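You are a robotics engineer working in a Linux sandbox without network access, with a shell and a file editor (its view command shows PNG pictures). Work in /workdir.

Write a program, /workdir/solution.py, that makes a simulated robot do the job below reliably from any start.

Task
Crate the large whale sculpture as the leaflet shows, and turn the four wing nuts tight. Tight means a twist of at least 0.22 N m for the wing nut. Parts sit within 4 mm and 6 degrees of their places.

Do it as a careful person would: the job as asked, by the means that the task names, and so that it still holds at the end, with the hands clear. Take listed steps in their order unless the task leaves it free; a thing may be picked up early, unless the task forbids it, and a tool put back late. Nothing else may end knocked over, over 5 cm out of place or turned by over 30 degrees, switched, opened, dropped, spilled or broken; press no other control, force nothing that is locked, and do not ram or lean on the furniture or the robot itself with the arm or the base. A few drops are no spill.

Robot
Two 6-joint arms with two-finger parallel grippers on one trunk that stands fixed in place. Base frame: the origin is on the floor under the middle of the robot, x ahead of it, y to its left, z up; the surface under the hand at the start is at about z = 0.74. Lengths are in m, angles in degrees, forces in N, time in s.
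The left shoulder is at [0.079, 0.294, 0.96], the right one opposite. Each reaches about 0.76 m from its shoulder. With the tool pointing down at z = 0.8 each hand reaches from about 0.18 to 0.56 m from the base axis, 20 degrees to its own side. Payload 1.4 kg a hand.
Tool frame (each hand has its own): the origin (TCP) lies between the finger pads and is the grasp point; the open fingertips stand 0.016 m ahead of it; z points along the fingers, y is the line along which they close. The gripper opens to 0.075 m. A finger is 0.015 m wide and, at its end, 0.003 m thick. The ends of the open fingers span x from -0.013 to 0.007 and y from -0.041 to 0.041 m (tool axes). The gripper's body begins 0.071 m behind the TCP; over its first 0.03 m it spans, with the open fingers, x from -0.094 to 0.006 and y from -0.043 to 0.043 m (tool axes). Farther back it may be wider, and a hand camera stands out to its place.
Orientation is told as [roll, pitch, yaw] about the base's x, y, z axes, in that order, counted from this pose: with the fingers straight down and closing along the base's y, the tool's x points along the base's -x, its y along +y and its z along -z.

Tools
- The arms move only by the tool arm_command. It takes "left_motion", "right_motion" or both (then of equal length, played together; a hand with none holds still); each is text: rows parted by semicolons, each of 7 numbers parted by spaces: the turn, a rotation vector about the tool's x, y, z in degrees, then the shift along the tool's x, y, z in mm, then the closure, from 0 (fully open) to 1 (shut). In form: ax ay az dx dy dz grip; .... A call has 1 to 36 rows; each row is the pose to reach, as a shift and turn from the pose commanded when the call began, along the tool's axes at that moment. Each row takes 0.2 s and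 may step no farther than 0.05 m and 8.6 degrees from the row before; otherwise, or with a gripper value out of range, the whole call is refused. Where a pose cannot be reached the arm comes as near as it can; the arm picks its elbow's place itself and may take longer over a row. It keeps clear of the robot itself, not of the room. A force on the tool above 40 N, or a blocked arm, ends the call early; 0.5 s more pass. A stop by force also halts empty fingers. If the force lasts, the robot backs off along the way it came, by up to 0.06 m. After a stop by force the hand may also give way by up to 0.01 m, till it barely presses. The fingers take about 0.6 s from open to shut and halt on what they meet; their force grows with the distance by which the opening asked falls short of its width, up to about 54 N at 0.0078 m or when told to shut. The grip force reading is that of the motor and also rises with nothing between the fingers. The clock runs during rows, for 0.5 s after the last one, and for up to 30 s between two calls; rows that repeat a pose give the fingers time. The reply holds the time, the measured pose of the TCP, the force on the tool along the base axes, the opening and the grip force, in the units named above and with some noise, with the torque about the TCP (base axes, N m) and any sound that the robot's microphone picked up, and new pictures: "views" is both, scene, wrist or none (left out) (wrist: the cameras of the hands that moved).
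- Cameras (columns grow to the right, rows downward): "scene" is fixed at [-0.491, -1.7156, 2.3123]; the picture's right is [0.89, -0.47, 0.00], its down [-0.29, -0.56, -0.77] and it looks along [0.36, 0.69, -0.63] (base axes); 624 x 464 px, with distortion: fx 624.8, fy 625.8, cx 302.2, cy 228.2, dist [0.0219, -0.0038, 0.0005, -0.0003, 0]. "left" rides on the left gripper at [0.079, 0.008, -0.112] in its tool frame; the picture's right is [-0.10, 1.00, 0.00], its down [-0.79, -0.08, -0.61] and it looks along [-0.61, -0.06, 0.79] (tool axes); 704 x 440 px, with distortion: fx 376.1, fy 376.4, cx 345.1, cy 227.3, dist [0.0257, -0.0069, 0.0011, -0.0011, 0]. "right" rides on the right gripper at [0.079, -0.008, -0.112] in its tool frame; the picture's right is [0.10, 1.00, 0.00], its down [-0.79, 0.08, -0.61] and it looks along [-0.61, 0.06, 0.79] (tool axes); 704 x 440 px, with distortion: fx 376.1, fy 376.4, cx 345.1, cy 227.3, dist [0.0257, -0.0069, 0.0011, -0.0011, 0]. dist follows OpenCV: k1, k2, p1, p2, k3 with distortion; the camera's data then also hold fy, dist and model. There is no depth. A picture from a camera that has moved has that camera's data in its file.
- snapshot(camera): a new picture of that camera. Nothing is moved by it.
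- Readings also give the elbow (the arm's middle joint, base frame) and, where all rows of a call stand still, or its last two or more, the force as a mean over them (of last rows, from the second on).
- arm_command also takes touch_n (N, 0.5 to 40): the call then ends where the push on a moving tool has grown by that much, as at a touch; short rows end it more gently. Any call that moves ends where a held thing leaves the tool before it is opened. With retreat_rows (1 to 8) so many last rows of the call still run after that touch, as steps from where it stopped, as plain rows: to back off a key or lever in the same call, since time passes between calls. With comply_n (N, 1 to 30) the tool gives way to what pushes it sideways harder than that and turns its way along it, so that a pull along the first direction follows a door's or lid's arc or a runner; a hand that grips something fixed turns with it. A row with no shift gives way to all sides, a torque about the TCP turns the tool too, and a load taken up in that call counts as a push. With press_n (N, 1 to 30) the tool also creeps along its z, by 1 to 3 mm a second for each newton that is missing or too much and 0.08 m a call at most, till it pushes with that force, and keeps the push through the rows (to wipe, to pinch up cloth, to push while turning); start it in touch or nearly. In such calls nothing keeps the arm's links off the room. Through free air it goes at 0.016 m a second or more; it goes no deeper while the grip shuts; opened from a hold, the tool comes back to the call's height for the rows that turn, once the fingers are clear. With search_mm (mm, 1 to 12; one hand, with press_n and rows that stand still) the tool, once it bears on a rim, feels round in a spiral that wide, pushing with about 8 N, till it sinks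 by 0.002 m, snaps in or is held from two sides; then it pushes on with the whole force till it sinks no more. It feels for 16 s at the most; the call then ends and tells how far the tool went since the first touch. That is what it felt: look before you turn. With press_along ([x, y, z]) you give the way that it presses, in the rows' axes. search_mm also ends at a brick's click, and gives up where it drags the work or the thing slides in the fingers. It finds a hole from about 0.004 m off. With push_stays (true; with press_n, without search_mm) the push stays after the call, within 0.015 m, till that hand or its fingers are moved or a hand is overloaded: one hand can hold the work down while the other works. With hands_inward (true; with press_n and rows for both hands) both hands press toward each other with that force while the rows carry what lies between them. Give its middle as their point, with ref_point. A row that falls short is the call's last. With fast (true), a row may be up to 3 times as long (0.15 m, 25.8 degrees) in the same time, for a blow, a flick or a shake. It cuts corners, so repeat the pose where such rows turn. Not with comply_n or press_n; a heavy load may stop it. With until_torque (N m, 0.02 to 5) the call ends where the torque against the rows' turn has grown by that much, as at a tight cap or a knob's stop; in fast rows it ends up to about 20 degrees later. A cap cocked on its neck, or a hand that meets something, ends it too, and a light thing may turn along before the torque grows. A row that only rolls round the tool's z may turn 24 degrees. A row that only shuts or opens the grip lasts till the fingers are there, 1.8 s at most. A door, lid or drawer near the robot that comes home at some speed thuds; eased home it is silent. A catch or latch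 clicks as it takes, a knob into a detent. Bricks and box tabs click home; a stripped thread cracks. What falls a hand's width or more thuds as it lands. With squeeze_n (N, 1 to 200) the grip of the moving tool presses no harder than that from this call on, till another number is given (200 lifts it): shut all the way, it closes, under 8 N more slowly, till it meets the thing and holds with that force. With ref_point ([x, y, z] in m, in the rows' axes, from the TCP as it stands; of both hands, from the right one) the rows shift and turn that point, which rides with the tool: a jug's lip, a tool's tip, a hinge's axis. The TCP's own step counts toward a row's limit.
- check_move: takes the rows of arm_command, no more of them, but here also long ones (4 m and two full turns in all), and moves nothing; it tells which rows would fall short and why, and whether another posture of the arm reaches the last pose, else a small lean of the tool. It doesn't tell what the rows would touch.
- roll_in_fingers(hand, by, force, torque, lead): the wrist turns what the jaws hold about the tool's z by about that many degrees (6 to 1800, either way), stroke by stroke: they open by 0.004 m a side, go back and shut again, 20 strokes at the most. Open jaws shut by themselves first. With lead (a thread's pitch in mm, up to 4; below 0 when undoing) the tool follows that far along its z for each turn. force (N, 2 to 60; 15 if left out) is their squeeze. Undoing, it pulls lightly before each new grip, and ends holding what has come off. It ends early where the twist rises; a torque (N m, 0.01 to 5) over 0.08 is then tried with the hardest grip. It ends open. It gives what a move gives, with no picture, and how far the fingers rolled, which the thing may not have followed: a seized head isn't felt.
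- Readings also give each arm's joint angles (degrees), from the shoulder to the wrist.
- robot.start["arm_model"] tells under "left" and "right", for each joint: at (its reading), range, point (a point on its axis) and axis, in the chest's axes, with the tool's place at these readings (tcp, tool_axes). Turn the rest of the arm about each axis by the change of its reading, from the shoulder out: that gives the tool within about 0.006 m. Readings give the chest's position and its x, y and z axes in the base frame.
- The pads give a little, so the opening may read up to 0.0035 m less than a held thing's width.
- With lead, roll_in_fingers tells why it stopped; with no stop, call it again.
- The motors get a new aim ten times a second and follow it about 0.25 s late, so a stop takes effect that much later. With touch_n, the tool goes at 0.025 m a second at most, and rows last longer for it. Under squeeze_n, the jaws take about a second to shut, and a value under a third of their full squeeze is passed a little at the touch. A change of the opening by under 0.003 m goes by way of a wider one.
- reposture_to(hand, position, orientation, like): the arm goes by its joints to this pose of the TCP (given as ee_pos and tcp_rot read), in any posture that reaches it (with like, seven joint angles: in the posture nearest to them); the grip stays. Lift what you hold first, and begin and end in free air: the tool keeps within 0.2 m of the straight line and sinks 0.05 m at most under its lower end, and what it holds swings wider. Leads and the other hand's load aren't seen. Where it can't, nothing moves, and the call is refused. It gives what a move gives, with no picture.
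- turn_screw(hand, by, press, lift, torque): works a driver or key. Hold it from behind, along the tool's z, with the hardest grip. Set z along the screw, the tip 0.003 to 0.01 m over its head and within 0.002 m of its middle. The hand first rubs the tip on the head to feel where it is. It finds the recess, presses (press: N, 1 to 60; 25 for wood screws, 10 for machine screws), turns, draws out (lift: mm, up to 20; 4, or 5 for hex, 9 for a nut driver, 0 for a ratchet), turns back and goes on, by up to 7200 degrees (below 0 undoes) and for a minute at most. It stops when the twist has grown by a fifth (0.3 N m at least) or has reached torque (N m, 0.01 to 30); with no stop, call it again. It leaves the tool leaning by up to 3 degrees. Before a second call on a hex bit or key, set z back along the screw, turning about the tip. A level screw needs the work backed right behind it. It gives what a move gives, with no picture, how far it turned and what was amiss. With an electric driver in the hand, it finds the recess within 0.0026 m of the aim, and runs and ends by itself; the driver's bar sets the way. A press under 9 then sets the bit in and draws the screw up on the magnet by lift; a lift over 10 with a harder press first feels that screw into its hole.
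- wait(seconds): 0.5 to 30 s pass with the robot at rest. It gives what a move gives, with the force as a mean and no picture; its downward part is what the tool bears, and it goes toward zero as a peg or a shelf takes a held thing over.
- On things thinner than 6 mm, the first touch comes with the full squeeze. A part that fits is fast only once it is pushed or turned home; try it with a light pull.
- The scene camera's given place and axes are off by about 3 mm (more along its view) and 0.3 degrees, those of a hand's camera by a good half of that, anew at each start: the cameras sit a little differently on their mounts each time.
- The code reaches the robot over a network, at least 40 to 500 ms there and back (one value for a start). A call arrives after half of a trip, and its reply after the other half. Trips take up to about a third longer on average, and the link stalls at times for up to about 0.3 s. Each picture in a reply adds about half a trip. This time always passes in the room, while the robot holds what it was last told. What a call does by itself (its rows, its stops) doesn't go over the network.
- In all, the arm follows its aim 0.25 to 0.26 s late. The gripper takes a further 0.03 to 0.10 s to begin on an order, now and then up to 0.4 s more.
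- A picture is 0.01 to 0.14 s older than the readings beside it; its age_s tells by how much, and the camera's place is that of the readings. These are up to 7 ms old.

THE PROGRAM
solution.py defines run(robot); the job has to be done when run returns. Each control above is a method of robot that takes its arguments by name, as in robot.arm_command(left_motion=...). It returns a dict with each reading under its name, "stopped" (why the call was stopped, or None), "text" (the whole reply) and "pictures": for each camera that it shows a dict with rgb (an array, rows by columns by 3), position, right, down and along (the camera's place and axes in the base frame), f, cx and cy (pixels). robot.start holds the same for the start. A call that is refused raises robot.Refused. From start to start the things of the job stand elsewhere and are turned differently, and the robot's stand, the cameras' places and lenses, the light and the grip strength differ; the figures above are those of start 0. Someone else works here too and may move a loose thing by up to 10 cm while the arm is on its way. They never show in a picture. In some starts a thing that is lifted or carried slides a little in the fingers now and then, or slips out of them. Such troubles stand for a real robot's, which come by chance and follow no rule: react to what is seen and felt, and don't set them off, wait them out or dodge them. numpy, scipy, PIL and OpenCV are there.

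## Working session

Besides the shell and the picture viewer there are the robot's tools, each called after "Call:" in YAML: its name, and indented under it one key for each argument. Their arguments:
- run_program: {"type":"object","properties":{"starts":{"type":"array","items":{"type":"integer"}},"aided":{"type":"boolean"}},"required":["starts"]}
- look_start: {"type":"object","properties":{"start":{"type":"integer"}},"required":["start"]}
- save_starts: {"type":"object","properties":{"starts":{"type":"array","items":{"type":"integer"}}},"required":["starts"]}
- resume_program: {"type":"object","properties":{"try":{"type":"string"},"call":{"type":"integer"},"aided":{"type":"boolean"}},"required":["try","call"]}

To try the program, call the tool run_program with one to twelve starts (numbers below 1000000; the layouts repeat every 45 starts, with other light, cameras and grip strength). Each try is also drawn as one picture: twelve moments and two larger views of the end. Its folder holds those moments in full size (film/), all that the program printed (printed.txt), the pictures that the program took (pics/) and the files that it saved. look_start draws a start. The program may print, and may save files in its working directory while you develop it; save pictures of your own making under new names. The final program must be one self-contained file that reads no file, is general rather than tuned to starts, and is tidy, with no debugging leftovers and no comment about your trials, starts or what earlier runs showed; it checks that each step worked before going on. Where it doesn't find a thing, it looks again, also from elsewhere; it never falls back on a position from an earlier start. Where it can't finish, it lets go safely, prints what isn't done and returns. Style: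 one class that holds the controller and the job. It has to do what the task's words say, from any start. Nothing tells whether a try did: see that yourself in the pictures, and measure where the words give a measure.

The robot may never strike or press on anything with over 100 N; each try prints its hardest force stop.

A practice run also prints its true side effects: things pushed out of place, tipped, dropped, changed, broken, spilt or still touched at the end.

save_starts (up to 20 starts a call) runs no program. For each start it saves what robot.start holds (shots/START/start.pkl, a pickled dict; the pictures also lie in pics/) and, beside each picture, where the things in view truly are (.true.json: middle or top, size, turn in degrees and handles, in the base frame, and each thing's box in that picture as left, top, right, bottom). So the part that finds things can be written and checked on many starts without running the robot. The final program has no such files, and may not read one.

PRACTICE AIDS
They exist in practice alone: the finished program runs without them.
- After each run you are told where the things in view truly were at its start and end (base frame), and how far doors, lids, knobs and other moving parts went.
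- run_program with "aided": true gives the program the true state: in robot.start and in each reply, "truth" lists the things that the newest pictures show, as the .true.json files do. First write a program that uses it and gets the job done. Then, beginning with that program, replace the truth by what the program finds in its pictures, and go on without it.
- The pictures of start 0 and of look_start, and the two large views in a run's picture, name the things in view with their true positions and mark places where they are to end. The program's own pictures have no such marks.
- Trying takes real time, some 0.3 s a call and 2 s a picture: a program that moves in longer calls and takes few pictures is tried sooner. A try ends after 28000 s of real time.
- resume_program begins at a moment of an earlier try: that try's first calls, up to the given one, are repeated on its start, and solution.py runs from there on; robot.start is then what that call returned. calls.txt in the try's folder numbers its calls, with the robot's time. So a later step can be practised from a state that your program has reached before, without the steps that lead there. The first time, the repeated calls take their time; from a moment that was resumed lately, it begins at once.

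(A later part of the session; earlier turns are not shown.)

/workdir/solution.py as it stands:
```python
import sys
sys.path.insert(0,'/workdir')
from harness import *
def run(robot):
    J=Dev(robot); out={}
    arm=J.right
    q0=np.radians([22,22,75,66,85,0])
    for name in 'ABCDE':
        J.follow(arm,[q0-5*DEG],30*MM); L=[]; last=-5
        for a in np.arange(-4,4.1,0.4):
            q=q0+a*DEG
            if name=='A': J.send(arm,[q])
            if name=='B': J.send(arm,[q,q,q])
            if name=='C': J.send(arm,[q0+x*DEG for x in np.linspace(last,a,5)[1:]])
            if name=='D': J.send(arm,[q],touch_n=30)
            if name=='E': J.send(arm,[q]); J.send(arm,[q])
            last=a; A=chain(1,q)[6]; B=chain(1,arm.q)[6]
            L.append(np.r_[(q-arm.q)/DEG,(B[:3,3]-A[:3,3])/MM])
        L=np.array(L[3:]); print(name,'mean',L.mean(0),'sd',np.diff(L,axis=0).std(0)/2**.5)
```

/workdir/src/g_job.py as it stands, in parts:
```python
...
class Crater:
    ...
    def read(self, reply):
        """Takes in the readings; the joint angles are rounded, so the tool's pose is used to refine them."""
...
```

```bash
cd /workdir && cat src/j_nuts.py src/k_run.py; cat harness.py; cat tr.sh; cat build.py
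```

```text
    # ------------------------------------------------------------ the wing nuts

    def start_thread(self, arm, seat, way):
        """Gives the held nut a first turn on its rod, as far as the hand can go; gives its new pose relative to the seat."""
        ways = about(2, np.arange(0, 91, 6) * -DEG) @ way
        postures = self.readings_for(arm, self.tool_for(arm, seat.T @ ways))
        usable = np.isfinite(strain(postures)) & (self.clearance(arm, postures, 0.05, self.obstacles()) > 1.5 * MM)
        count = max(np.cumprod(usable).sum(), 1)
        self.bear_down(arm, seat.T @ ways[np.r_[:count, count - 1]], np.r_[np.full(count, 3.0), 0])
        return ways[count - 1]

    def plan_stroke(self, nut):
        """The arm that can turn the nut farthest in one grip, and its tool's poses over the nut's foot, clockwise."""
        yaws, best = about(2, np.arange(240, -241, -5) * DEG), (-np.inf, None, None)
        for arm in self.arms:
            for tilt in range(-10, 61, 5):
                R = tool_turn(0, tilt)
                lowest = apply(pose(R=R), np.array([(6.5, 0, 16), (-5, 0, 16)]) * MM)[:, 2].min()
                tools = yaws @ pose(-(R @ (-1.5, 0, 10)) * (MM, MM, 0) + EZ * (3 * MM - lowest), R)
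                postures = np.array([self.readings_for(arm, shifted(tools, (*nut.seat.T[:2, 3], z * MM))) for z in NUT_TRAVEL])
                costs = strain(postures, 3).max(0)
                usable = np.isfinite(costs)
                if usable.any():
                    usable[usable] = self.clearance(arm, postures[1, usable], AROUND_NUT, self.obstacles(nut), beside=PARKED) > 2 * MM
                for first in np.flatnonzero(usable):
                    last = first + np.cumprod(usable[first:first + 34]).sum()
                    worth = 5 * (last - first) - 0.1 * abs(tilt) - 8 * costs[first:last].max()
                    best = max(best, (worth, arm, tools[first:last]), key=lambda option: option[0])
        if best[1] is None or len(best[2]) < 12:
            raise RuntimeError("no hand can turn one of the nuts")
        return best[1:]

    def see_nut(self, arm, nut):
        """Finds the turn and the height of a nut on its rod; tells whether it is there."""
        view = self.look(arm, nut)
        view.T = self.tool(arm) @ arm.mount
        heights = np.arange(NUT_TRAVEL[1] - 1, NUT_TRAVEL[0] + 3)
        tries = np.array([flat(*nut.seat.T[:2, 3] / MM, z, yaw) for z in heights for yaw in range(0, 180, 5)])
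        scores = self.support([view], nut.part.shape, tries, 2)
        self.reset(nut, tries[scores.argmax()], spread(np.array([0.4, 0.4, 1.5]), np.array([1.0, 1.0, 6])))
        return self.track(view, nut).found

    def twist(self, arm, nut):
        """The torque with which the hand turns the nut clockwise, as the motors tell it."""
        return arm.torque[2] + np.cross(self.tool(arm)[:3, 3] - nut.seat.T[:3, 3], arm.force)[2]

    def screw_down(self, seat):
        """Turns a nut down its rod, stroke by stroke, and tight."""
        nut = seat.thing
        arm, tools = self.plan_stroke(nut)
        height, idle, snug, end = float(np.clip(nut.T[2, 3] / MM, *NUT_TRAVEL[::-1])), [0.07], False, len(tools) - 1

        def stroke():
            return shifted(tools, (*seat.T[:2, 3], height * MM))

        def place():
            return int(norm(offset(self.tool(arm), stroke())[:, 3:]).argmin())

        def sweep(last, pace, **options):
            places = np.linspace(place(), last, 2 + abs(last - place()) * 5 // pace)
            postures = self.readings_for(arm, stroke())
            rows = np.stack([np.interp(places, np.arange(end + 1), joint) for joint in postures.T], 1)
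            return self.drive(arm, rows, wait=True, **options)

        self.make_room(arm, self.readings_for(arm, stroke()))
        nears = self.readings_for(arm, stroke() @ pose(EZ * -STANDOFF))
        start = (strain(nears, -30) + np.linspace(0, 1, len(nears))).argmin()
        self.travel(arm, nears[start], AROUND_NUT)
        self.see_nut(arm, nut)
        self.slide(arm, stroke()[start], 10 * MM)
        try:
            for count in range(3200 // (5 * end) + 4):
                if sweep(0, 18, grip=1 - AROUND_NUT / OPEN, fast=True):
                    raise RuntimeError("the hand was stopped beside a nut")
                if count % 4 == 3 and self.see_nut(arm, nut):
                    height = max((height + nut.T[2, 3] / MM) / 2, NUT_TRAVEL[1])
                stopped = sweep(0 if snug else end, 8, grip=1.0, push=np.r_[-2 * EZ * (height > 104), 0, 0, 0], until_torque=0.25)
                self.note(arm, "stroke %.1f %.2f %s" % (height, self.twist(arm, nut), bool(stopped)), offset(stroke()[place()], self.tool(arm)).reshape(2, 3) * [[1], [MM / DEG]])
                if arm.width < 8 * MM:
                    break
                if snug or stopped or self.twist(arm, nut) > np.median(idle) + 0.17:
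                    snug = height < NUT_TRAVEL[1] + 2
                    if self.tighten(arm, nut, stroke()[place() + 1:], TIGHT + max(np.median(idle), 0.05)):
                        seat.done = True
                        break
                else:
                    idle.append(self.twist(arm, nut))
                height = max(height - PITCH * end * 5 / 360, NUT_TRAVEL[1])
        finally:
            self.set_opening(arm, AROUND_NUT)
            self.back_off(arm)
        seen = self.see_nut(arm, nut)
        self.note(arm, "tight", nut.T[None, :3, 3])
        if not seen and not seat.done:
            seat.thing, nut.seat, nut.lost = None, None, True
            raise RuntimeError("a nut has come off its rod")
        seat.done = seat.done and not (seen and nut.T[2, 3] > (NUT_TRAVEL[1] + 2.5) * MM)
        if not seat.done:
            raise RuntimeError("a nut is not yet down and tight")

    def tighten(self, arm, nut, tools, wanted):
        """Turns the gripped nut on through these tool poses till the twist stays above what is wanted."""
        for T in [None, *tools]:
            if T is not None:
                self.drive(arm, [self.readings_for(arm, T)], hold=1, push=0.0)
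                self.note(arm, "twist %.2f of %.2f" % (self.twist(arm, nut), wanted), offset(T, self.tool(arm)).reshape(2, 3) * [[1], [MM / DEG]])
            if self.twist(arm, nut) > wanted and arm.width > 8 * MM:
                self.call("wait", seconds=0.5)
                if self.twist(arm, nut) > wanted - 0.05:
                    return True
        return False

    # ------------------------------------------------------------ the job

    def refind(self, thing):
        """Searches for a thing that is not where it was thought to be: near that place first, then everywhere."""
        points, part = grid(self.bench, 15 * MM, (TABLE + 2) * MM), thing.part
        was, views = thing.T[:3, 3].copy(), []
        self.reset(thing, pose(-EZ), spread(1, 1))
        wishes = np.exp(-(norm(points[:, :2] - was[:2]) / 0.11) ** 2)
        for reach in (0.14, 0.2, 0.3, 1.0, 1.0):
            views += [self.scan(points, wishes) for _ in range(2 if reach < 1 else 3)]
            for _ in range(0 if reach < 0.2 else 2):
                self.inspect(views, [part], was, reach)
            area = np.clip(was[:2] + [[-reach], [reach]], *self.bench + [[-0.015], [0.015]])
            places = [(area, TABLE * MM), (np.array([(-0.075, -0.13), (0.075, 0.13)]), 0.0)]
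            found = [fit for rests in (part.rests[:1], part.rests[1:]) if rests
                     for area, level in places for fit in self.detect(views, part, rests, area, level=level)]
            if found:
                T = max(found, key=lambda fit: fit.merit).T
                self.reset(thing, T, self.resting(T, 3, 2))
                thing.lost = False
                return
            wishes = wishes + 0.3 * (norm(points[:, :2] - was[:2]) < 1.5 * reach)

    def free_hands(self):
        """Stands whatever a hand still holds on the bench."""
        for arm in self.arms:
            if arm.held:
                self.check_hold(arm, 1.5, 3.0)
                self.slide(arm, shifted(self.tool(arm), EZ * self.lift_of(arm.held)), 8 * MM)
                self.put_down(arm, self.spot_for(arm))

    def advance(self, seats):
        """One move toward finishing these seats."""
        part = seats[0].part
        self.free_hands()
        for thing in [t for t in self.things if t.lost and (t.T[2, 3] > -0.5 or t.part is part)]:
            self.refind(thing)
            if thing.lost and thing.part is part:
                raise LookupError("a " + part.name + " cannot be found")
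        loose_nuts = [seat for seat in seats if seat.thing and seat.part is self.kit.nut]
        if loose_nuts:
            return self.screw_down(loose_nuts[0])
        later = [seat for name in ("lid", "wing nuts") for seat in self.steps[name] if not seat.done and seat.part is not part]
        move = None if seats[0].foreseen else self.plan_ahead(seats, later)
        for seat in seats if move is None else ():
            seat.foreseen = True
        move = move or self.plan([seat for seat in seats if seat.part is part])
        if not np.isfinite(move.cost):
            raise LookupError("no hand can bring a " + part.name + " to its place")
        self.carry(move)
        if move.seat and move.seat.thing:
            move.seat.done = part is not self.kit.nut

    def do_step(self, name):
        seats, troubles = self.steps[name], 0
        for _ in range(4 * len(seats) + 8):
            left = [seat for seat in seats if not seat.done]
            if not left:
                return
            try:
                self.advance(left)
            except (RuntimeError, self.robot.Refused) as trouble:
                print(f"{name}: {trouble}")
                troubles += 1
                if troubles > 7:
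                    break
        raise RuntimeError(f"the {name} could not be put right")

    def do_job(self):
        try:
            self.survey()
            for name in self.steps:
                self.do_step(name)
        except (RuntimeError, LookupError, self.robot.Refused) as trouble:
            print("Giving up:", trouble)
        self.stand_clear()
        left = [name for name, seats in self.steps.items() if not all(seat.done for seat in seats)]
        print("Not done: " + ", ".join(left) if left else "The whale is crated and the four wing nuts are tight.")

    def stand_clear(self):
        """Puts down what the hands hold and folds the arms away."""
        for action in (self.free_hands, lambda: self.park(self.left), lambda: self.park(self.right)):
            try:
                action()
            except (RuntimeError, self.robot.Refused) as trouble:
                print("Standing clear:", trouble)


def run(robot):
    Crater(robot).do_job()
import glob,pickle,sys,time,json,os,io,traceback
os.environ.setdefault('OMP_NUM_THREADS','1');os.environ.setdefault('OPENBLAS_NUM_THREADS','1')
_src=''.join(open(_f).read() for _f in sorted(glob.glob('/workdir/src/*.py')))
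import linecache; linecache.cache['all.py']=(len(_src),None,_src.splitlines(True),'all.py')
exec(compile(_src,'all.py','exec'))
cv2.setNumThreads(1)
np.set_printoptions(precision=2,suppress=True,linewidth=200)
U6=np.repeat([MM,DEG],3)
def parts_of(kit):
    d={p.name:p for p in vars(kit).values() if isinstance(p,Record)}
    for n,(a,b) in kit.racks.items(): d[n+' rack']=a; d[n+' rack empty']=b
    return d
def dumps(obj,kit):
    ids={id(p):n for n,p in parts_of(kit).items()}
    f=io.BytesIO(); P=pickle.Pickler(f); P.persistent_id=lambda o:ids.get(id(o)) if isinstance(o,Record) else None; P.dump(obj); return f.getvalue()
def loads(b,kit):
    P=pickle.Unpickler(io.BytesIO(b)); d=parts_of(kit); P.persistent_load=lambda n:d[n]; return P.load()
def fmt(T): return '(%.1f %.1f %.1f|%s)'%(*(T[:3,3]/MM),' '.join('%.1f'%a for a in Rotation.from_matrix(T[:3,:3]).as_euler('xyz',degrees=True)))
def tilt(T): return np.degrees(np.arccos(-T[2,2]))
def describe(p):
    G=p.thing.part.grasps[p.grasp]; sk=norm(offset(G,p.reach)[3:])/DEG
    s='%s%.0f'%(p.arm.name[0],tilt(p.thing.T@p.reach))+('s%.0f'%sk if sk>1 else '')+('R' if p.thing.part.rough[p.grasp] else '')
    if p.meeting is not None: s+='><%.0f,%.0f'%(tilt(p.meeting@G),tilt(p.meeting@p.thing.part.grasps[p.second])); G=p.thing.part.grasps[p.second]
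    if p.seat: s+='/%.0f'%tilt(p.seat.T@p.end.way@G)+('v%.0f'%(p.end.drop/MM) if p.end.drop else '')+('L' if p.end.lean else '')
    else: s+='*'
    return s+':%.1f'%p.cost
SKIP=('robot','kit','room','stand','log','shots','last_view','out','t0')
class Dev(Crater):
    def __init__(self,robot,resume=None):
        self.log=[];self.shots=[];self.last_view=None;self.n=0;self.clock=0;self.out=open('trace.txt','a');self.t0=time.time()
        if resume is None: Crater.__init__(self,robot); return
        self.robot,self.kit,self.room,self.stand=robot,make_kit(),room_shape(),stand_shape()
        vars(self).update(loads(open(resume,'rb').read(),self.kit))
        for arm in self.arms: arm.lookouts=lookouts(arm.side); arm.balls=hand_balls(arm.side)
        new=make_steps(self.kit); self.ghosts=[]
        for name,seats in self.steps.items():
            for a,b in zip(seats,new[name]): vars(a).update(vars(b),thing=a.thing,done=getattr(a,'done',bool(a.thing)))
        print('resumed',resume,self.clock,robot.start['clock'])
    def say(self,*a,show=False):
        s='[%d %.0f] '%(self.n,self.clock)+' '.join(str(x) for x in a); self.out.write(s+'\n'); self.out.flush()
        if show: print(s)
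    def flush_view(self):
        v=self.last_view
        if v is not None:
            self.shots.append(dict(n=v.n,arm=v.arm.name,T=self.tool(v.arm)@v.arm.mount,mount=v.arm.mount,q=v.q,width=v.arm.width,prior=v.prior,T0=v.T0,tag=getattr(v,'tag',''),
                things=[(t.part,self.where(t)) for t in self.things],free=np.packbits(v.free)[::1].tobytes() if False else cv2.imencode('.png',v.free)[1]))
            self.last_view=None
    def call(self,control,**a):
        self.flush_view()
        r=Crater.call(self,control,**a); self.n+=1; self.clock=r['clock']
        self.log.append((self.n,control,a,{k:v for k,v in r.items() if k!='pictures'},[self.tool(x) for x in self.arms],[x.aim for x in self.arms]))
        if r.get('stopped'): self.say('STOPPED',control,r['stopped'])
        if 'out of reach' in r['text']: self.say('SHORT',[l for l in r['text'].split('\n') if 'out of reach' in l])
        if 'sound' in r['text'].lower(): self.say('SOUND',[l for l in r['text'].split('\n') if 'sound' in l.lower()])
        return r
    def picture(self,arm):
        v=Crater.picture(self,arm); v.n=self.n; v.prior=[self.where(t) for t in self.things]; v.T0=v.T; v.q=arm.q; self.last_view=v; return v
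    def track(self,view,thing,*a,**k):
        T0=inv(self.tool(view.arm))@self.where(thing); f=Crater.track(self,view,thing,*a,**k)
        if f.seen: self.say('  track',view.arm.name,thing.part.name,'ok' if f.found else 'NO','share %.2f seen %.0f sur %.0f'%(f.share,f.seen,getattr(f,'surprise',0)),offset(T0,inv(self.tool(view.arm))@self.where(thing))/U6)
        return f
    def detect(self,views,part,*a,**k):
        t=time.process_time(); F=Crater.detect(self,views,part,*a,**k)
        self.say('detect',part.name,'%.1fs'%(time.process_time()-t),*['\n      %s share %.2f merit %.0f lead %.0f'%(fmt(f.T),f.share,f.merit,f.lead) for f in F]); return F
    def note(self,arm,tag,miss):
        self.say(tag,*(miss/MM).round(1),'F',arm.force.round(0),'w %.1f'%(arm.width/MM))
    def settle(self,arm,goal,within,*a,**k):
        n=self.n; m=Crater.settle(self,arm,goal,within,*a,**k); self.say('settle %.2f in %d'%(m/MM,self.n-n)); return m
    def carry(self,m):
        self.say('MOVE',m.thing.part.name,fmt(m.thing.T),describe(m),'pinch',m.thing.part.pinches[m.grasp]/MM,'to',fmt(m.seat.T if m.seat else m.spot))
        Crater.carry(self,m)
    def advance(self,seats):
        try: Crater.advance(self,seats)
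        except Exception as e: self.say('TROUBLE',repr(e),traceback.extract_tb(e.__traceback__)[-2].name); raise
        finally: self.checkpoint(seats[0].part.name[:4])
    def survey(self):
        Crater.survey(self); self.checkpoint('survey')
    def search(self,views,thing,*a,**k):
        T0=self.where(thing); r=Crater.search(self,views,thing,*a,**k); self.say('  search',thing.part.name,r,offset(T0,self.where(thing))/U6); return r
    def plan_stroke(self,nut):
        arm,tools=Crater.plan_stroke(self,nut); self.say('STROKE',arm.name,fmt(nut.T),5*len(tools)-5,'tilt %.0f'%np.degrees(np.arccos(-tools[0][2,2]))); return arm,tools
    def claim(self,arm,thing,k):
        Crater.claim(self,arm,thing,k); self.say('grip w %.1f'%(arm.width/MM))
    def checkpoint(self,name):
        self.flush_view()
        open('ck_%s_%d.pkl'%(name,self.n),'wb').write(dumps({k:v for k,v in vars(self).items() if k not in SKIP},self.kit)); self.save()
    def save(self):
        self.flush_view()
        open('log.pkl','wb').write(dumps((self.log,self.shots),self.kit))
def guarded(J,f):
    try: f()
    except Exception as e:
        J.say(traceback.format_exc()); print(traceback.format_exc()[-300:])
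    J.checkpoint('end'); J.say('end cpu %.0f wall %.0f'%(time.process_time(),time.time()-J.t0),show=True)
#!/bin/bash
grep -v "track\|detect\|share\|settle" runs/$1/trace.txt | cut -c1-${2:-150} | awk '{ if ($3=="peck") {p++; last=$0} else if ($3=="stroke") {s++; last=$0} else { if(p) print "   pecks:",p,last; if(s) print "   strokes:",s,last; p=0; s=0; print } }'
import sys,glob
src=''.join(open(f).read() for f in sorted(glob.glob('/workdir/src/*.py')))
mode=sys.argv[1]
if mode=='dev':
    h=open('/workdir/harness.py').read(); h=h[h.index('cv2.setNumThreads'):]
    src=src[:src.index('def run(robot):')]+'import pickle,time,io,traceback\n'+h+'\ndef run(robot):\n    J=Dev(robot); guarded(J,J.do_job)\n'
elif mode=='resume':
    src='''import sys
sys.path.insert(0,'/workdir')
from harness import *
def run(robot):
    J=Dev(robot,resume='/workdir/runs/%s')
    def job():
        %s
    guarded(J,job)
'''%(sys.argv[2],sys.argv[3] if len(sys.argv)>3 else 'J.survey=lambda:None; J.do_job()')
open('/workdir/solution.py','w').write(src)
```

```bash
cd /workdir && python build.py dev && python -c "
import ast;ast.parse(open('solution.py').read())" && ls runs | tail -5 && df -h . | tail -1
```

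```text
032_start49
032_start54
032_start8
033_start49
033_start54
/dev/vda        252G  3.0G   79G   4% /
```

Call:
run_program:
  starts: [46,47,48,49,50,52,54,56,59,60,66,45]
  aided: true

```text
start 46: the program ran to its end; ended at 499 s after 247 calls; force stops 0; side effects: none; picture: runs/034_start46/film.png
truly, at the start (base frame, m): foam cradle middle [0.517, -0.397, 0.758], turned -135.0 degrees; foam cradle middle [0.538, -0.072, 0.758], turned 78.0 degrees; large whale sculpture middle [0.541, 0.097, 0.761], turned -169.0 degrees; corner post middle [0.278, -0.2, 0.787], turned 169.0 degrees; corner post middle [0.343, -0.349, 0.787], turned 6.0 degrees; corner post middle [0.225, -0.24, 0.787], turned -3.0 degrees; corner post middle [0.283, -0.373, 0.787], turned 163.0 degrees; long slat middle [0.314, 0.141, 0.768], turned -2.0 degrees; long slat middle [0.312, 0.108, 0.768], turned -2.0 degrees; long slat middle [0.311, 0.074, 0.768], turned -2.0 degrees; long slat middle [0.31, 0.04, 0.768], turned -2.0 degrees; short slat middle [0.334, 0.315, 0.768], turned 19.0 degrees; short slat middle [0.345, 0.283, 0.768], turned 19.0 degrees; short slat middle [0.355, 0.251, 0.768], turned 19.0 degrees; short slat middle [0.366, 0.218, 0.768], turned 19.0 degrees; crate lid middle [0.461, -0.561, 0.756], turned -4.0 degrees
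truly, at the end (base frame, m): foam cradle middle [0.409, -0.14, 0.779], turned 180.0 degrees; foam cradle middle [0.408, -0.226, 0.779], turned 0.0 degrees; large whale sculpture middle [0.409, -0.161, 0.802], turned -90.0 degrees; corner post middle [0.472, -0.045, 0.808], turned 179.0 degrees; corner post middle [0.471, -0.28, 0.808], turned 91.0 degrees; corner post middle [0.345, -0.043, 0.808], turned -90.0 degrees; corner post middle [0.345, -0.28, 0.808], turned 0.0 degrees; long slat middle [0.314, 0.139, 0.768], turned -2.0 degrees; long slat middle [0.313, 0.105, 0.768], turned -2.0 degrees; long slat middle [0.227, -0.234, 0.762], turned 90.0 degrees; long slat middle [0.471, -0.162, 0.788], turned -90.0 degrees; short slat middle [0.345, 0.283, 0.768], turned 19.0 degrees; short slat middle [0.355, 0.251, 0.768], turned 19.0 degrees; crate lid middle [0.461, -0.561, 0.756], turned -4.0 degrees; wing nut middle [0.282, -0.019, 0.749], turned 162.0 degrees; wing nut middle [0.562, 0.0, 0.749], turned -33.0 degrees
lower slats: the left arm was stopped on its way: it fell short
lower slats: the right arm was stopped on its way: it fell short
lower slats: the right arm was stopped on its way: it fell short
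lower slats: the right arm was stopped on its way: it fell short
lower slats: the right arm was stopped on its way: it fell short
lower slats: the right arm was stopped on its way: it fell short
lower slats: the right arm was stopped on its way: it fell short
lower slats: the right arm was stopped on its way: it fell short
Giving up: the lower slats could not be put right
Standing clear: there is no clear way for the left arm
Not done: lower slats, upper slats, lid, wing nuts
[247 499] end cpu 54 wall 605

start 47: the program ran to its end; ended at 2357 s after 1271 calls; force stops 0; side effects: none; picture: runs/034_start47/film.png
truly, at the start (base frame, m): foam cradle middle [0.632, -0.163, 0.758], turned -172.0 degrees; foam cradle middle [0.704, -0.122, 0.758], turned -102.0 degrees; large whale sculpture middle [0.6, 0.168, 0.761], turned 44.0 degrees; corner post middle [0.65, -0.22, 0.787], turned -64.0 degrees; corner post middle [0.541, -0.39, 0.787], turned 78.0 degrees; corner post middle [0.304, -0.233, 0.787], turned 170.0 degrees; corner post middle [0.648, -0.08, 0.787], turned 16.0 degrees; long slat middle [0.366, 0.144, 0.768], turned 1.0 degrees; long slat middle [0.367, 0.11, 0.768], turned 1.0 degrees; long slat middle [0.367, 0.076, 0.768], turned 1.0 degrees; long slat middle [0.368, 0.042, 0.768], turned 1.0 degrees; short slat middle [0.336, 0.335, 0.768], turned 13.0 degrees; short slat middle [0.344, 0.302, 0.768], turned 13.0 degrees; short slat middle [0.352, 0.269, 0.768], turned 13.0 degrees; short slat middle [0.359, 0.235, 0.768], turned 13.0 degrees; crate lid middle [0.561, -0.564, 0.756], turned 175.0 degrees
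truly, at the end (base frame, m): foam cradle middle [0.458, -0.226, 0.779], turned 0.0 degrees; large whale sculpture middle [0.458, -0.163, 0.801], turned -90.0 degrees; corner post middle [0.396, -0.044, 0.808], turned -90.0 degrees; corner post middle [0.521, -0.28, 0.808], turned 90.0 degrees; corner post middle [0.522, -0.044, 0.808], turned 180.0 degrees; corner post middle [0.395, -0.28, 0.808], turned 0.0 degrees; long slat middle [0.521, -0.163, 0.833], turned 90.0 degrees; long slat middle [0.521, -0.163, 0.788], turned 90.0 degrees; long slat middle [0.396, -0.161, 0.833], turned 90.0 degrees; long slat middle [0.395, -0.162, 0.788], turned -90.0 degrees; short slat middle [0.457, -0.28, 0.833], turned 180.0 degrees; short slat middle [0.46, -0.044, 0.833], turned 0.0 degrees; short slat middle [0.46, -0.044, 0.788], turned 0.0 degrees; short slat middle [0.457, -0.28, 0.788], turned 0.0 degrees; crate lid middle [0.459, -0.162, 0.872], turned -90.0 degrees; wing nut middle [0.396, -0.044, 0.875], turned -118.0 degrees
upper slats: there is no clear way for the left arm
The whale is crated and the four wing nuts are tight.
[1271 2357] end cpu 127 wall 5190

start 48: the program ran to its end; ended at 2619 s after 1434 calls; force stops 0; side effects: none; picture: runs/034_start48/film.png
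truly, at the start (base frame, m): foam cradle middle [0.573, -0.148, 0.758], turned 25.0 degrees; foam cradle middle [0.555, -0.075, 0.758], turned 59.0 degrees; large whale sculpture middle [0.569, 0.064, 0.761], turned -169.0 degrees; corner post middle [0.287, -0.275, 0.787], turned 153.0 degrees; corner post middle [0.424, -0.353, 0.787], turned -130.0 degrees; corner post middle [0.517, -0.35, 0.787], turned 71.0 degrees; corner post middle [0.241, -0.424, 0.787], turned -150.0 degrees; long slat middle [0.344, 0.138, 0.768], turned 0.0 degrees; long slat middle [0.344, 0.104, 0.768], turned 0.0 degrees; long slat middle [0.344, 0.07, 0.768], turned 0.0 degrees; long slat middle [0.344, 0.036, 0.768], turned 0.0 degrees; short slat middle [0.375, 0.319, 0.768], turned -18.0 degrees; short slat middle [0.365, 0.287, 0.768], turned -18.0 degrees; short slat middle [0.354, 0.255, 0.768], turned -18.0 degrees; short slat middle [0.343, 0.223, 0.768], turned -18.0 degrees; crate lid middle [0.485, -0.54, 0.756], turned 2.0 degrees
truly, at the end (base frame, m): foam cradle middle [0.409, -0.14, 0.779], turned 0.0 degrees; foam cradle middle [0.408, -0.227, 0.779], turned 0.0 degrees; large whale sculpture middle [0.409, -0.163, 0.801], turned -91.0 degrees; corner post middle [0.345, -0.281, 0.808], turned -1.0 degrees; corner post middle [0.346, -0.044, 0.808], turned -90.0 degrees; corner post middle [0.471, -0.282, 0.808], turned 90.0 degrees; corner post middle [0.473, -0.046, 0.808], turned 180.0 degrees; long slat middle [0.346, -0.162, 0.833], turned 90.0 degrees; long slat middle [0.472, -0.165, 0.833], turned -91.0 degrees; long slat middle [0.345, -0.162, 0.788], turned -90.0 degrees; long slat middle [0.472, -0.165, 0.788], turned -91.0 degrees; short slat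 middle [0.407, -0.281, 0.833], turned 180.0 degrees; short slat middle [0.409, -0.045, 0.833], turned -1.0 degrees; short slat middle [0.408, -0.281, 0.788], turned 179.0 degrees; short slat middle [0.409, -0.045, 0.788], turned -1.0 degrees; crate lid middle [0.41, -0.162, 0.872], turned 90.0 degrees
lower slats: there is no clear way for the left arm
upper slats: the long slat does not go into its place
wing nuts: a nut is not yet down and tight
The whale is crated and the four wing nuts are tight.
[1434 2619] end cpu 134 wall 6136

start 49: the program ran to its end; ended at 767 s after 331 calls; force stops 0; side effects: none; picture: runs/034_start49/film.png
truly, at the start (base frame, m): foam cradle middle [0.639, -0.202, 0.758], turned -104.0 degrees; foam cradle middle [0.52, -0.288, 0.758], turned 167.0 degrees; large whale sculpture middle [0.675, 0.162, 0.761], turned 12.0 degrees; corner post middle [0.379, -0.366, 0.787], turned -31.0 degrees; corner post middle [0.44, -0.274, 0.787], turned 110.0 degrees; corner post middle [0.677, -0.116, 0.787], turned -80.0 degrees; corner post middle [0.694, 0.028, 0.787], turned 25.0 degrees; long slat middle [0.455, 0.228, 0.768], turned -2.0 degrees; long slat middle [0.454, 0.194, 0.768], turned -2.0 degrees; long slat middle [0.453, 0.16, 0.768], turned -2.0 degrees; long slat middle [0.451, 0.126, 0.768], turned -2.0 degrees; short slat middle [0.417, 0.43, 0.768], turned 3.0 degrees; short slat middle [0.419, 0.396, 0.768], turned 3.0 degrees; short slat middle [0.421, 0.362, 0.768], turned 3.0 degrees; short slat middle [0.423, 0.328, 0.768], turned 3.0 degrees; crate lid middle [0.572, -0.478, 0.756], turned 2.0 degrees
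truly, at the end (base frame, m): foam cradle middle [0.509, -0.128, 0.779], turned 180.0 degrees; foam cradle middle [0.509, -0.041, 0.779], turned 180.0 degrees; large whale sculpture middle [0.509, -0.063, 0.802], turned -90.0 degrees; corner post middle [0.446, -0.181, 0.808], turned -1.0 degrees; corner post middle [0.572, -0.182, 0.809], turned 90.0 degrees; corner post middle [0.445, 0.055, 0.808], turned -90.0 degrees; corner post middle [0.572, 0.055, 0.809], turned 180.0 degrees; long slat middle [0.445, -0.062, 0.788], turned -90.0 degrees; long slat middle [0.454, 0.194, 0.768], turned -2.0 degrees; long slat middle [0.453, 0.16, 0.768], turned -2.0 degrees; long slat middle [0.572, -0.064, 0.822], turned 90.0 degrees; short slat middle [0.421, 0.362, 0.768], turned 3.0 degrees; short slat middle [0.423, 0.328, 0.768], turned 3.0 degrees; crate lid middle [0.572, -0.478, 0.756], turned 2.0 degrees; wing nut middle [0.371, -0.139, 0.749], turned -89.0 degrees; wing nut middle [0.592, -0.248, 0.749], turned 106.0 degrees
Giving up: a long slat cannot be found
Not done: lower slats, upper slats, lid, wing nuts
[331 767] end cpu 123 wall 864

start 50: the program ran to its end; ended at 1821 s after 896 calls; force stops 0; side effects: crate nut is still touched; picture: runs/034_start50/film.png
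truly, at the start (base frame, m): foam cradle middle [0.572, -0.201, 0.758], turned -139.0 degrees; foam cradle middle [0.569, -0.298, 0.758], turned -11.0 degrees; large whale sculpture middle [0.517, 0.297, 0.761], turned -85.0 degrees; corner post middle [0.226, -0.35, 0.787], turned 44.0 degrees; corner post middle [0.461, -0.314, 0.787], turned 81.0 degrees; corner post middle [0.349, -0.317, 0.787], turned 167.0 degrees; corner post middle [0.253, -0.264, 0.787], turned -73.0 degrees; long slat middle [0.326, 0.184, 0.768], turned 4.0 degrees; long slat middle [0.328, 0.15, 0.768], turned 4.0 degrees; long slat middle [0.331, 0.116, 0.768], turned 4.0 degrees; long slat middle [0.333, 0.083, 0.768], turned 4.0 degrees; short slat middle [0.264, 0.366, 0.768], turned 16.0 degrees; short slat middle [0.273, 0.334, 0.768], turned 16.0 degrees; short slat middle [0.282, 0.301, 0.768], turned 16.0 degrees; short slat middle [0.291, 0.268, 0.768], turned 16.0 degrees; crate lid middle [0.477, -0.537, 0.756], turned 91.0 degrees
truly, at the end (base frame, m): foam cradle middle [0.408, -0.177, 0.779], turned 180.0 degrees; foam cradle middle [0.408, -0.09, 0.779], turned 0.0 degrees; large whale sculpture middle [0.408, -0.112, 0.801], turned -90.0 degrees; corner post middle [0.345, -0.23, 0.808], turned 0.0 degrees; corner post middle [0.471, -0.23, 0.808], turned 90.0 degrees; corner post middle [0.472, 0.005, 0.808], turned 179.0 degrees; corner post middle [0.346, 0.006, 0.808], turned -90.0 degrees; long slat middle [0.345, -0.112, 0.833], turned -90.0 degrees; long slat middle [0.472, -0.113, 0.833], turned 90.0 degrees; long slat middle [0.471, -0.113, 0.788], turned 90.0 degrees; long slat middle [0.345, -0.111, 0.788], turned 90.0 degrees; short slat middle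 [0.408, 0.006, 0.833], turned 0.0 degrees; short slat middle [0.408, -0.23, 0.788], turned -180.0 degrees; short slat middle [0.407, -0.23, 0.833], turned -180.0 degrees; short slat middle [0.408, 0.006, 0.788], turned -1.0 degrees; crate lid middle [0.408, -0.111, 0.872], turned 90.0 degrees
wing nuts: the hand met something on its way to the nut
wing nuts: the hand met something on its way to the nut
wing nuts: the hand met something on its way to the nut
wing nuts: the right arm was stopped on its way: stopped in row 18 (right hand): the arm was blocked (arm near the robot's body); the commanded pose is now the measured one
wing nuts: the hand met something on its way to the nut
wing nuts: the nut does not go into its place
wing nuts: there is no room to put the nut down
wing nuts: there is no room to put the nut down
Giving up: the wing nuts could not be put right
Standing clear: there is no room to put the nut down
Not done: wing nuts
[896 1821] end cpu 140 wall 3627

start 52: the program ran to its end; ended at 918 s after 476 calls; force stops 0; side effects: none; picture: runs/034_start52/film.png
truly, at the start (base frame, m): foam cradle middle [0.586, 0.155, 0.758], turned 105.0 degrees; foam cradle middle [0.623, -0.034, 0.758], turned -82.0 degrees; large whale sculpture middle [0.628, 0.326, 0.761], turned -22.0 degrees; corner post middle [0.503, -0.21, 0.787], turned -33.0 degrees; corner post middle [0.306, -0.102, 0.787], turned -180.0 degrees; corner post middle [0.609, -0.173, 0.787], turned -91.0 degrees; corner post middle [0.584, -0.236, 0.787], turned -9.0 degrees; long slat middle [0.382, 0.284, 0.768], turned -2.0 degrees; long slat middle [0.381, 0.25, 0.768], turned -2.0 degrees; long slat middle [0.38, 0.216, 0.768], turned -2.0 degrees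; long slat middle [0.379, 0.182, 0.768], turned -2.0 degrees; short slat middle [0.345, 0.487, 0.768], turned 6.0 degrees; short slat middle [0.349, 0.454, 0.768], turned 6.0 degrees; short slat middle [0.352, 0.42, 0.768], turned 6.0 degrees; short slat middle [0.356, 0.386, 0.768], turned 6.0 degrees; crate lid middle [0.527, -0.43, 0.756], turned 104.0 degrees
truly, at the end (base frame, m): foam cradle middle [0.458, 0.011, 0.779], turned -180.0 degrees; foam cradle middle [0.458, -0.076, 0.779], turned 0.0 degrees; large whale sculpture middle [0.458, -0.014, 0.801], turned -89.0 degrees; corner post middle [0.395, 0.106, 0.808], turned -91.0 degrees; corner post middle [0.521, 0.106, 0.808], turned -179.0 degrees; corner post middle [0.395, -0.13, 0.808], turned -1.0 degrees; corner post middle [0.521, -0.13, 0.808], turned 88.0 degrees; long slat middle [0.395, -0.012, 0.833], turned -90.0 degrees; long slat middle [0.521, -0.011, 0.833], turned -90.0 degrees; long slat middle [0.395, -0.011, 0.788], turned -90.0 degrees; long slat middle [0.521, -0.012, 0.788], turned -90.0 degrees; short slat middle [0.459, -0.129, 0.788], turned 0.0 degrees; short slat middle [0.458, -0.13, 0.833], turned 1.0 degrees; short slat middle [0.458, 0.106, 0.833], turned 0.0 degrees; short slat middle [0.458, 0.106, 0.788], turned 0.0 degrees; crate lid middle [0.457, -0.012, 0.872], turned 90.0 degrees
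Giving up: a nut cannot be found
Not done: wing nuts
[476 918] end cpu 100 wall 1060

start 54: the program ran to its end; ended at 442 s after 217 calls; force stops 0; side effects: none; picture: runs/034_start54/film.png
truly, at the start (base frame, m): foam cradle middle [0.531, 0.186, 0.758], turned 92.0 degrees; foam cradle middle [0.584, -0.004, 0.758], turned 114.0 degrees; large whale sculpture middle [0.566, 0.338, 0.761], turned -106.0 degrees; corner post middle [0.262, -0.18, 0.787], turned 165.0 degrees; corner post middle [0.527, -0.163, 0.787], turned 78.0 degrees; corner post middle [0.41, -0.261, 0.787], turned -178.0 degrees; corner post middle [0.653, -0.266, 0.787], turned 35.0 degrees; long slat middle [0.334, 0.231, 0.768], turned 9.0 degrees; long slat middle [0.339, 0.198, 0.768], turned 9.0 degrees; long slat middle [0.344, 0.164, 0.768], turned 9.0 degrees; long slat middle [0.35, 0.13, 0.768], turned 9.0 degrees; short slat middle [0.329, 0.414, 0.768], turned 17.0 degrees; short slat middle [0.338, 0.381, 0.768], turned 17.0 degrees; short slat middle [0.348, 0.349, 0.768], turned 17.0 degrees; short slat middle [0.358, 0.316, 0.768], turned 17.0 degrees; crate lid middle [0.383, -0.475, 0.756], turned 171.0 degrees
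truly, at the end (base frame, m): foam cradle middle [0.409, -0.04, 0.779], turned 0.0 degrees; foam cradle middle [0.409, -0.126, 0.779], turned -180.0 degrees; large whale sculpture middle [0.409, -0.063, 0.801], turned -89.0 degrees; corner post middle [0.471, 0.057, 0.808], turned -179.0 degrees; corner post middle [0.346, -0.181, 0.808], turned 0.0 degrees; corner post middle [0.345, 0.056, 0.808], turned -89.0 degrees; corner post middle [0.473, -0.179, 0.808], turned 90.0 degrees; long slat middle [0.334, 0.231, 0.768], turned 9.0 degrees; short slat middle [0.329, 0.414, 0.768], turned 17.0 degrees; short slat middle [0.338, 0.381, 0.768], turned 17.0 degrees; short slat middle [0.348, 0.349, 0.768], turned 17.0 degrees; short slat middle [0.358, 0.316, 0.768], turned 17.0 degrees; crate lid middle [0.383, -0.475, 0.756], turned 171.0 degrees; wing nut middle [0.546, 0.12, 0.749], turned -1.0 degrees; wing nut middle [0.289, -0.12, 0.749], turned -149.0 degrees; wing nut middle [0.607, -0.181, 0.749], turned 163.0 degrees
lower slats: there is no clear way for the right arm
lower slats: there is no clear way for the right arm
lower slats: there is no clear way for the right arm
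lower slats: there is no clear way for the right arm
lower slats: there is no clear way for the right arm
lower slats: there is no clear way for the right arm
lower slats: there is no clear way for the right arm
lower slats: there is no clear way for the right arm
Giving up: the lower slats could not be put right
Not done: lower slats, upper slats, lid, wing nuts
[217 442] end cpu 62 wall 566

start 56: the program ran to its end; ended at 2198 s after 1036 calls; force stops 0; side effects: none; picture: runs/034_start56/film.png
truly, at the start (base frame, m): foam cradle middle [0.656, 0.03, 0.758], turned -93.0 degrees; foam cradle middle [0.617, -0.093, 0.758], turned -55.0 degrees; large whale sculpture middle [0.632, 0.221, 0.761], turned -169.0 degrees; corner post middle [0.28, -0.298, 0.787], turned 123.0 degrees; corner post middle [0.271, -0.176, 0.787], turned 106.0 degrees; corner post middle [0.605, -0.18, 0.787], turned 114.0 degrees; corner post middle [0.632, -0.302, 0.787], turned 153.0 degrees; long slat middle [0.377, 0.18, 0.768], turned 2.0 degrees; long slat middle [0.378, 0.146, 0.768], turned 2.0 degrees; long slat middle [0.379, 0.112, 0.768], turned 2.0 degrees; long slat middle [0.38, 0.078, 0.768], turned 2.0 degrees; short slat middle [0.379, 0.368, 0.768], turned 6.0 degrees; short slat middle [0.383, 0.334, 0.768], turned 6.0 degrees; short slat middle [0.386, 0.3, 0.768], turned 6.0 degrees; short slat middle [0.389, 0.266, 0.768], turned 6.0 degrees; crate lid middle [0.421, -0.536, 0.756], turned -151.0 degrees
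truly, at the end (base frame, m): foam cradle middle [0.458, -0.177, 0.779], turned 180.0 degrees; large whale sculpture middle [0.459, -0.114, 0.801], turned -91.0 degrees; corner post middle [0.397, 0.006, 0.808], turned -91.0 degrees; corner post middle [0.395, -0.231, 0.808], turned -1.0 degrees; corner post middle [0.521, -0.231, 0.808], turned 90.0 degrees; corner post middle [0.523, 0.005, 0.808], turned 180.0 degrees; long slat middle [0.396, -0.112, 0.833], turned -90.0 degrees; long slat middle [0.522, -0.114, 0.833], turned 89.0 degrees; long slat middle [0.522, -0.114, 0.788], turned 89.0 degrees; long slat middle [0.395, -0.112, 0.788], turned 90.0 degrees; short slat middle [0.457, -0.231, 0.788], turned 179.0 degrees; short slat middle [0.46, 0.006, 0.833], turned -1.0 degrees; short slat middle [0.457, -0.231, 0.833], turned 180.0 degrees; short slat middle [0.459, 0.005, 0.788], turned -1.0 degrees; crate lid middle [0.459, -0.112, 0.872], turned -90.0 degrees; wing nut middle [0.397, 0.006, 0.875], turned 106.0 degrees
The whale is crated and the four wing nuts are tight.
[1036 2198] end cpu 116 wall 4445

start 59: the program ran to its end; ended at 1523 s after 796 calls; force stops 0; side effects: crate nut is still touched; picture: runs/034_start59/film.png
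truly, at the start (base frame, m): foam cradle middle [0.563, -0.117, 0.758], turned -86.0 degrees; foam cradle middle [0.49, -0.3, 0.758], turned 13.0 degrees; large whale sculpture middle [0.619, 0.294, 0.761], turned -110.0 degrees; corner post middle [0.285, -0.071, 0.787], turned 48.0 degrees; corner post middle [0.56, -0.231, 0.787], turned 172.0 degrees; corner post middle [0.56, -0.049, 0.787], turned 76.0 degrees; corner post middle [0.619, -0.29, 0.787], turned -118.0 degrees; long slat middle [0.331, 0.228, 0.768], turned 6.0 degrees; long slat middle [0.335, 0.194, 0.768], turned 6.0 degrees; long slat middle [0.338, 0.161, 0.768], turned 6.0 degrees; long slat middle [0.341, 0.127, 0.768], turned 6.0 degrees; short slat middle [0.441, 0.41, 0.768], turned -5.0 degrees; short slat middle [0.439, 0.376, 0.768], turned -5.0 degrees; short slat middle [0.436, 0.342, 0.768], turned -5.0 degrees; short slat middle [0.433, 0.308, 0.768], turned -5.0 degrees; crate lid middle [0.495, -0.425, 0.756], turned -178.0 degrees
truly, at the end (base frame, m): foam cradle middle [0.409, -0.041, 0.779], turned 0.0 degrees; foam cradle middle [0.408, -0.128, 0.779], turned 0.0 degrees; large whale sculpture middle [0.408, -0.064, 0.801], turned -90.0 degrees; corner post middle [0.345, -0.181, 0.808], turned 0.0 degrees; corner post middle [0.471, -0.182, 0.808], turned 90.0 degrees; corner post middle [0.472, 0.054, 0.808], turned 180.0 degrees; corner post middle [0.346, 0.055, 0.808], turned -91.0 degrees; long slat middle [0.345, -0.063, 0.833], turned -90.0 degrees; long slat middle [0.471, -0.065, 0.833], turned -90.0 degrees; long slat middle [0.345, -0.063, 0.788], turned -90.0 degrees; long slat middle [0.471, -0.065, 0.788], turned 89.0 degrees; short slat middle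 [0.407, -0.182, 0.788], turned -1.0 degrees; short slat middle [0.408, -0.182, 0.833], turned -1.0 degrees; short slat middle [0.408, 0.054, 0.833], turned 0.0 degrees; short slat middle [0.409, 0.054, 0.788], turned 0.0 degrees; crate lid middle [0.409, -0.063, 0.872], turned -90.0 degrees
wing nuts: the nut is not in the fingers
Giving up: a nut cannot be found
Not done: wing nuts
[796 1523] end cpu 141 wall 2898

start 60: the program ran to its end; ended at 2455 s after 1323 calls; force stops 0; side effects: none; picture: runs/034_start60/film.png
truly, at the start (base frame, m): foam cradle middle [0.49, 0.068, 0.758], turned -180.0 degrees; foam cradle middle [0.478, -0.358, 0.758], turned -119.0 degrees; large whale sculpture middle [0.62, 0.201, 0.761], turned 136.0 degrees; corner post middle [0.246, -0.184, 0.787], turned 13.0 degrees; corner post middle [0.361, -0.368, 0.787], turned 69.0 degrees; corner post middle [0.228, -0.486, 0.787], turned 46.0 degrees; corner post middle [0.641, -0.262, 0.787], turned 9.0 degrees; long slat middle [0.313, 0.139, 0.768], turned 0.0 degrees; long slat middle [0.314, 0.105, 0.768], turned 0.0 degrees; long slat middle [0.314, 0.071, 0.768], turned 0.0 degrees; long slat middle [0.314, 0.037, 0.768], turned 0.0 degrees; short slat middle [0.288, 0.325, 0.768], turned -5.0 degrees; short slat middle [0.285, 0.291, 0.768], turned -5.0 degrees; short slat middle [0.282, 0.257, 0.768], turned -5.0 degrees; short slat middle [0.279, 0.223, 0.768], turned -5.0 degrees; crate lid middle [0.47, -0.531, 0.756], turned -169.0 degrees
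truly, at the end (base frame, m): foam cradle middle [0.408, -0.227, 0.779], turned 180.0 degrees; foam cradle middle [0.409, -0.14, 0.779], turned 0.0 degrees; large whale sculpture middle [0.409, -0.163, 0.801], turned -91.0 degrees; corner post middle [0.346, -0.044, 0.808], turned -90.0 degrees; corner post middle [0.473, -0.045, 0.808], turned 180.0 degrees; corner post middle [0.471, -0.281, 0.808], turned 88.0 degrees; corner post middle [0.345, -0.28, 0.808], turned -1.0 degrees; long slat middle [0.346, -0.162, 0.833], turned 90.0 degrees; long slat middle [0.472, -0.164, 0.788], turned -90.0 degrees; long slat middle [0.472, -0.164, 0.833], turned 90.0 degrees; long slat middle [0.346, -0.162, 0.788], turned 90.0 degrees; short slat middle [0.41, -0.045, 0.788], turned -1.0 degrees; short slat middle [0.409, -0.045, 0.833], turned -1.0 degrees; short slat middle [0.408, -0.281, 0.833], turned 180.0 degrees; short slat middle [0.408, -0.28, 0.788], turned 180.0 degrees; crate lid middle [0.409, -0.161, 0.872], turned -91.0 degrees
lower slats: the long slat does not go into its place
Giving up: no hand can bring a nut to its place
Not done: wing nuts
[1323 2454] end cpu 137 wall 5245

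start 66: the program ran to its end; ended at 2088 s after 1073 calls; force stops 0; side effects: none; picture: runs/034_start66/film.png
truly, at the start (base frame, m): foam cradle middle [0.58, 0.147, 0.758], turned 59.0 degrees; foam cradle middle [0.549, -0.1, 0.758], turned -112.0 degrees; large whale sculpture middle [0.655, 0.37, 0.761], turned -94.0 degrees; corner post middle [0.581, 0.018, 0.787], turned -145.0 degrees; corner post middle [0.528, -0.429, 0.787], turned 20.0 degrees; corner post middle [0.47, -0.249, 0.787], turned -148.0 degrees; corner post middle [0.311, -0.188, 0.787], turned 39.0 degrees; long slat middle [0.344, 0.288, 0.768], turned 0.0 degrees; long slat middle [0.344, 0.254, 0.768], turned 0.0 degrees; long slat middle [0.344, 0.22, 0.768], turned 0.0 degrees; long slat middle [0.344, 0.186, 0.768], turned 0.0 degrees; short slat middle [0.329, 0.476, 0.768], turned 34.0 degrees; short slat middle [0.348, 0.447, 0.768], turned 34.0 degrees; short slat middle [0.367, 0.419, 0.768], turned 34.0 degrees; short slat middle [0.386, 0.391, 0.768], turned 34.0 degrees; crate lid middle [0.335, -0.464, 0.756], turned 167.0 degrees
truly, at the end (base frame, m): foam cradle middle [0.408, 0.01, 0.779], turned 180.0 degrees; foam cradle middle [0.408, -0.077, 0.779], turned 180.0 degrees; large whale sculpture middle [0.408, -0.012, 0.802], turned -90.0 degrees; corner post middle [0.471, 0.106, 0.808], turned -180.0 degrees; corner post middle [0.345, -0.13, 0.808], turned 90.0 degrees; corner post middle [0.345, 0.106, 0.808], turned -90.0 degrees; corner post middle [0.471, -0.131, 0.808], turned 90.0 degrees; long slat middle [0.471, -0.013, 0.833], turned -90.0 degrees; long slat middle [0.345, -0.011, 0.788], turned -90.0 degrees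; long slat middle [0.345, -0.011, 0.833], turned -90.0 degrees; long slat middle [0.471, -0.012, 0.788], turned -90.0 degrees; short slat middle [0.409, 0.106, 0.788], turned 0.0 degrees; short slat middle [0.408, 0.106, 0.833], turned 0.0 degrees; short slat middle [0.407, -0.13, 0.788], turned 0.0 degrees; short slat middle [0.407, -0.13, 0.833], turned 0.0 degrees; crate lid middle [0.408, -0.011, 0.872], turned -90.0 degrees
posts: something near the post has moved
wing nuts: the nut is not where it was
wing nuts: the nut is not where it was
wing nuts: the nut is not where it was
wing nuts: the nut is not where it was
wing nuts: the nut is not where it was
wing nuts: the nut is not where it was
wing nuts: the nut is not where it was
wing nuts: the nut is not where it was
Giving up: the wing nuts could not be put right
Not done: wing nuts
[1073 2088] end cpu 155 wall 4426

start 45: the program ran to its end; ended at 693 s after 244 calls; force stops 0; side effects: none; picture: runs/034_start45/film.png
truly, at the start (base frame, m): foam cradle middle [0.523, 0.049, 0.758], turned -131.0 degrees; foam cradle middle [0.533, -0.057, 0.758], turned 141.0 degrees; large whale sculpture middle [0.522, 0.321, 0.761], turned 130.0 degrees; corner post middle [0.22, -0.189, 0.761], turned 0.0 degrees; corner post middle [0.259, -0.316, 0.787], turned -165.0 degrees; corner post middle [0.234, -0.094, 0.787], turned -15.0 degrees; corner post middle [0.497, -0.261, 0.787], turned 44.0 degrees; long slat middle [0.29, 0.24, 0.768], turned -3.0 degrees; long slat middle [0.288, 0.206, 0.768], turned -3.0 degrees; long slat middle [0.286, 0.173, 0.768], turned -3.0 degrees; long slat middle [0.285, 0.139, 0.768], turned -3.0 degrees; short slat middle [0.278, 0.417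, 0.768], turned 22.0 degrees; short slat middle [0.291, 0.386, 0.768], turned 22.0 degrees; short slat middle [0.304, 0.354, 0.768], turned 22.0 degrees; short slat middle [0.316, 0.323, 0.768], turned 22.0 degrees; crate lid middle [0.367, -0.54, 0.756], turned 0.0 degrees
truly, at the end (base frame, m): foam cradle middle [0.358, -0.039, 0.779], turned 0.0 degrees; foam cradle middle [0.358, -0.126, 0.779], turned 0.0 degrees; large whale sculpture middle [0.358, -0.061, 0.802], turned -89.0 degrees; corner post middle [0.22, -0.189, 0.761], turned 0.0 degrees; corner post middle [0.295, -0.18, 0.808], turned 0.0 degrees; corner post middle [0.295, 0.056, 0.808], turned -90.0 degrees; corner post middle [0.421, -0.179, 0.808], turned 90.0 degrees; long slat middle [0.29, 0.24, 0.768], turned -3.0 degrees; long slat middle [0.288, 0.206, 0.768], turned -3.0 degrees; long slat middle [0.286, 0.173, 0.768], turned -3.0 degrees; long slat middle [0.285, 0.139, 0.768], turned -3.0 degrees; short slat middle [0.278, 0.417, 0.768], turned 22.0 degrees; short slat middle [0.291, 0.386, 0.768], turned 22.0 degrees; short slat middle [0.304, 0.354, 0.768], turned 22.0 degrees; short slat middle [0.316, 0.323, 0.768], turned 22.0 degrees; crate lid middle [0.367, -0.54, 0.756], turned 0.0 degrees
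posts: something near the post has moved
Giving up: no hand can bring a post to its place
Not done: posts, lower slats, upper slats, lid, wing nuts
[244 692] end cpu 177 wall 808
```

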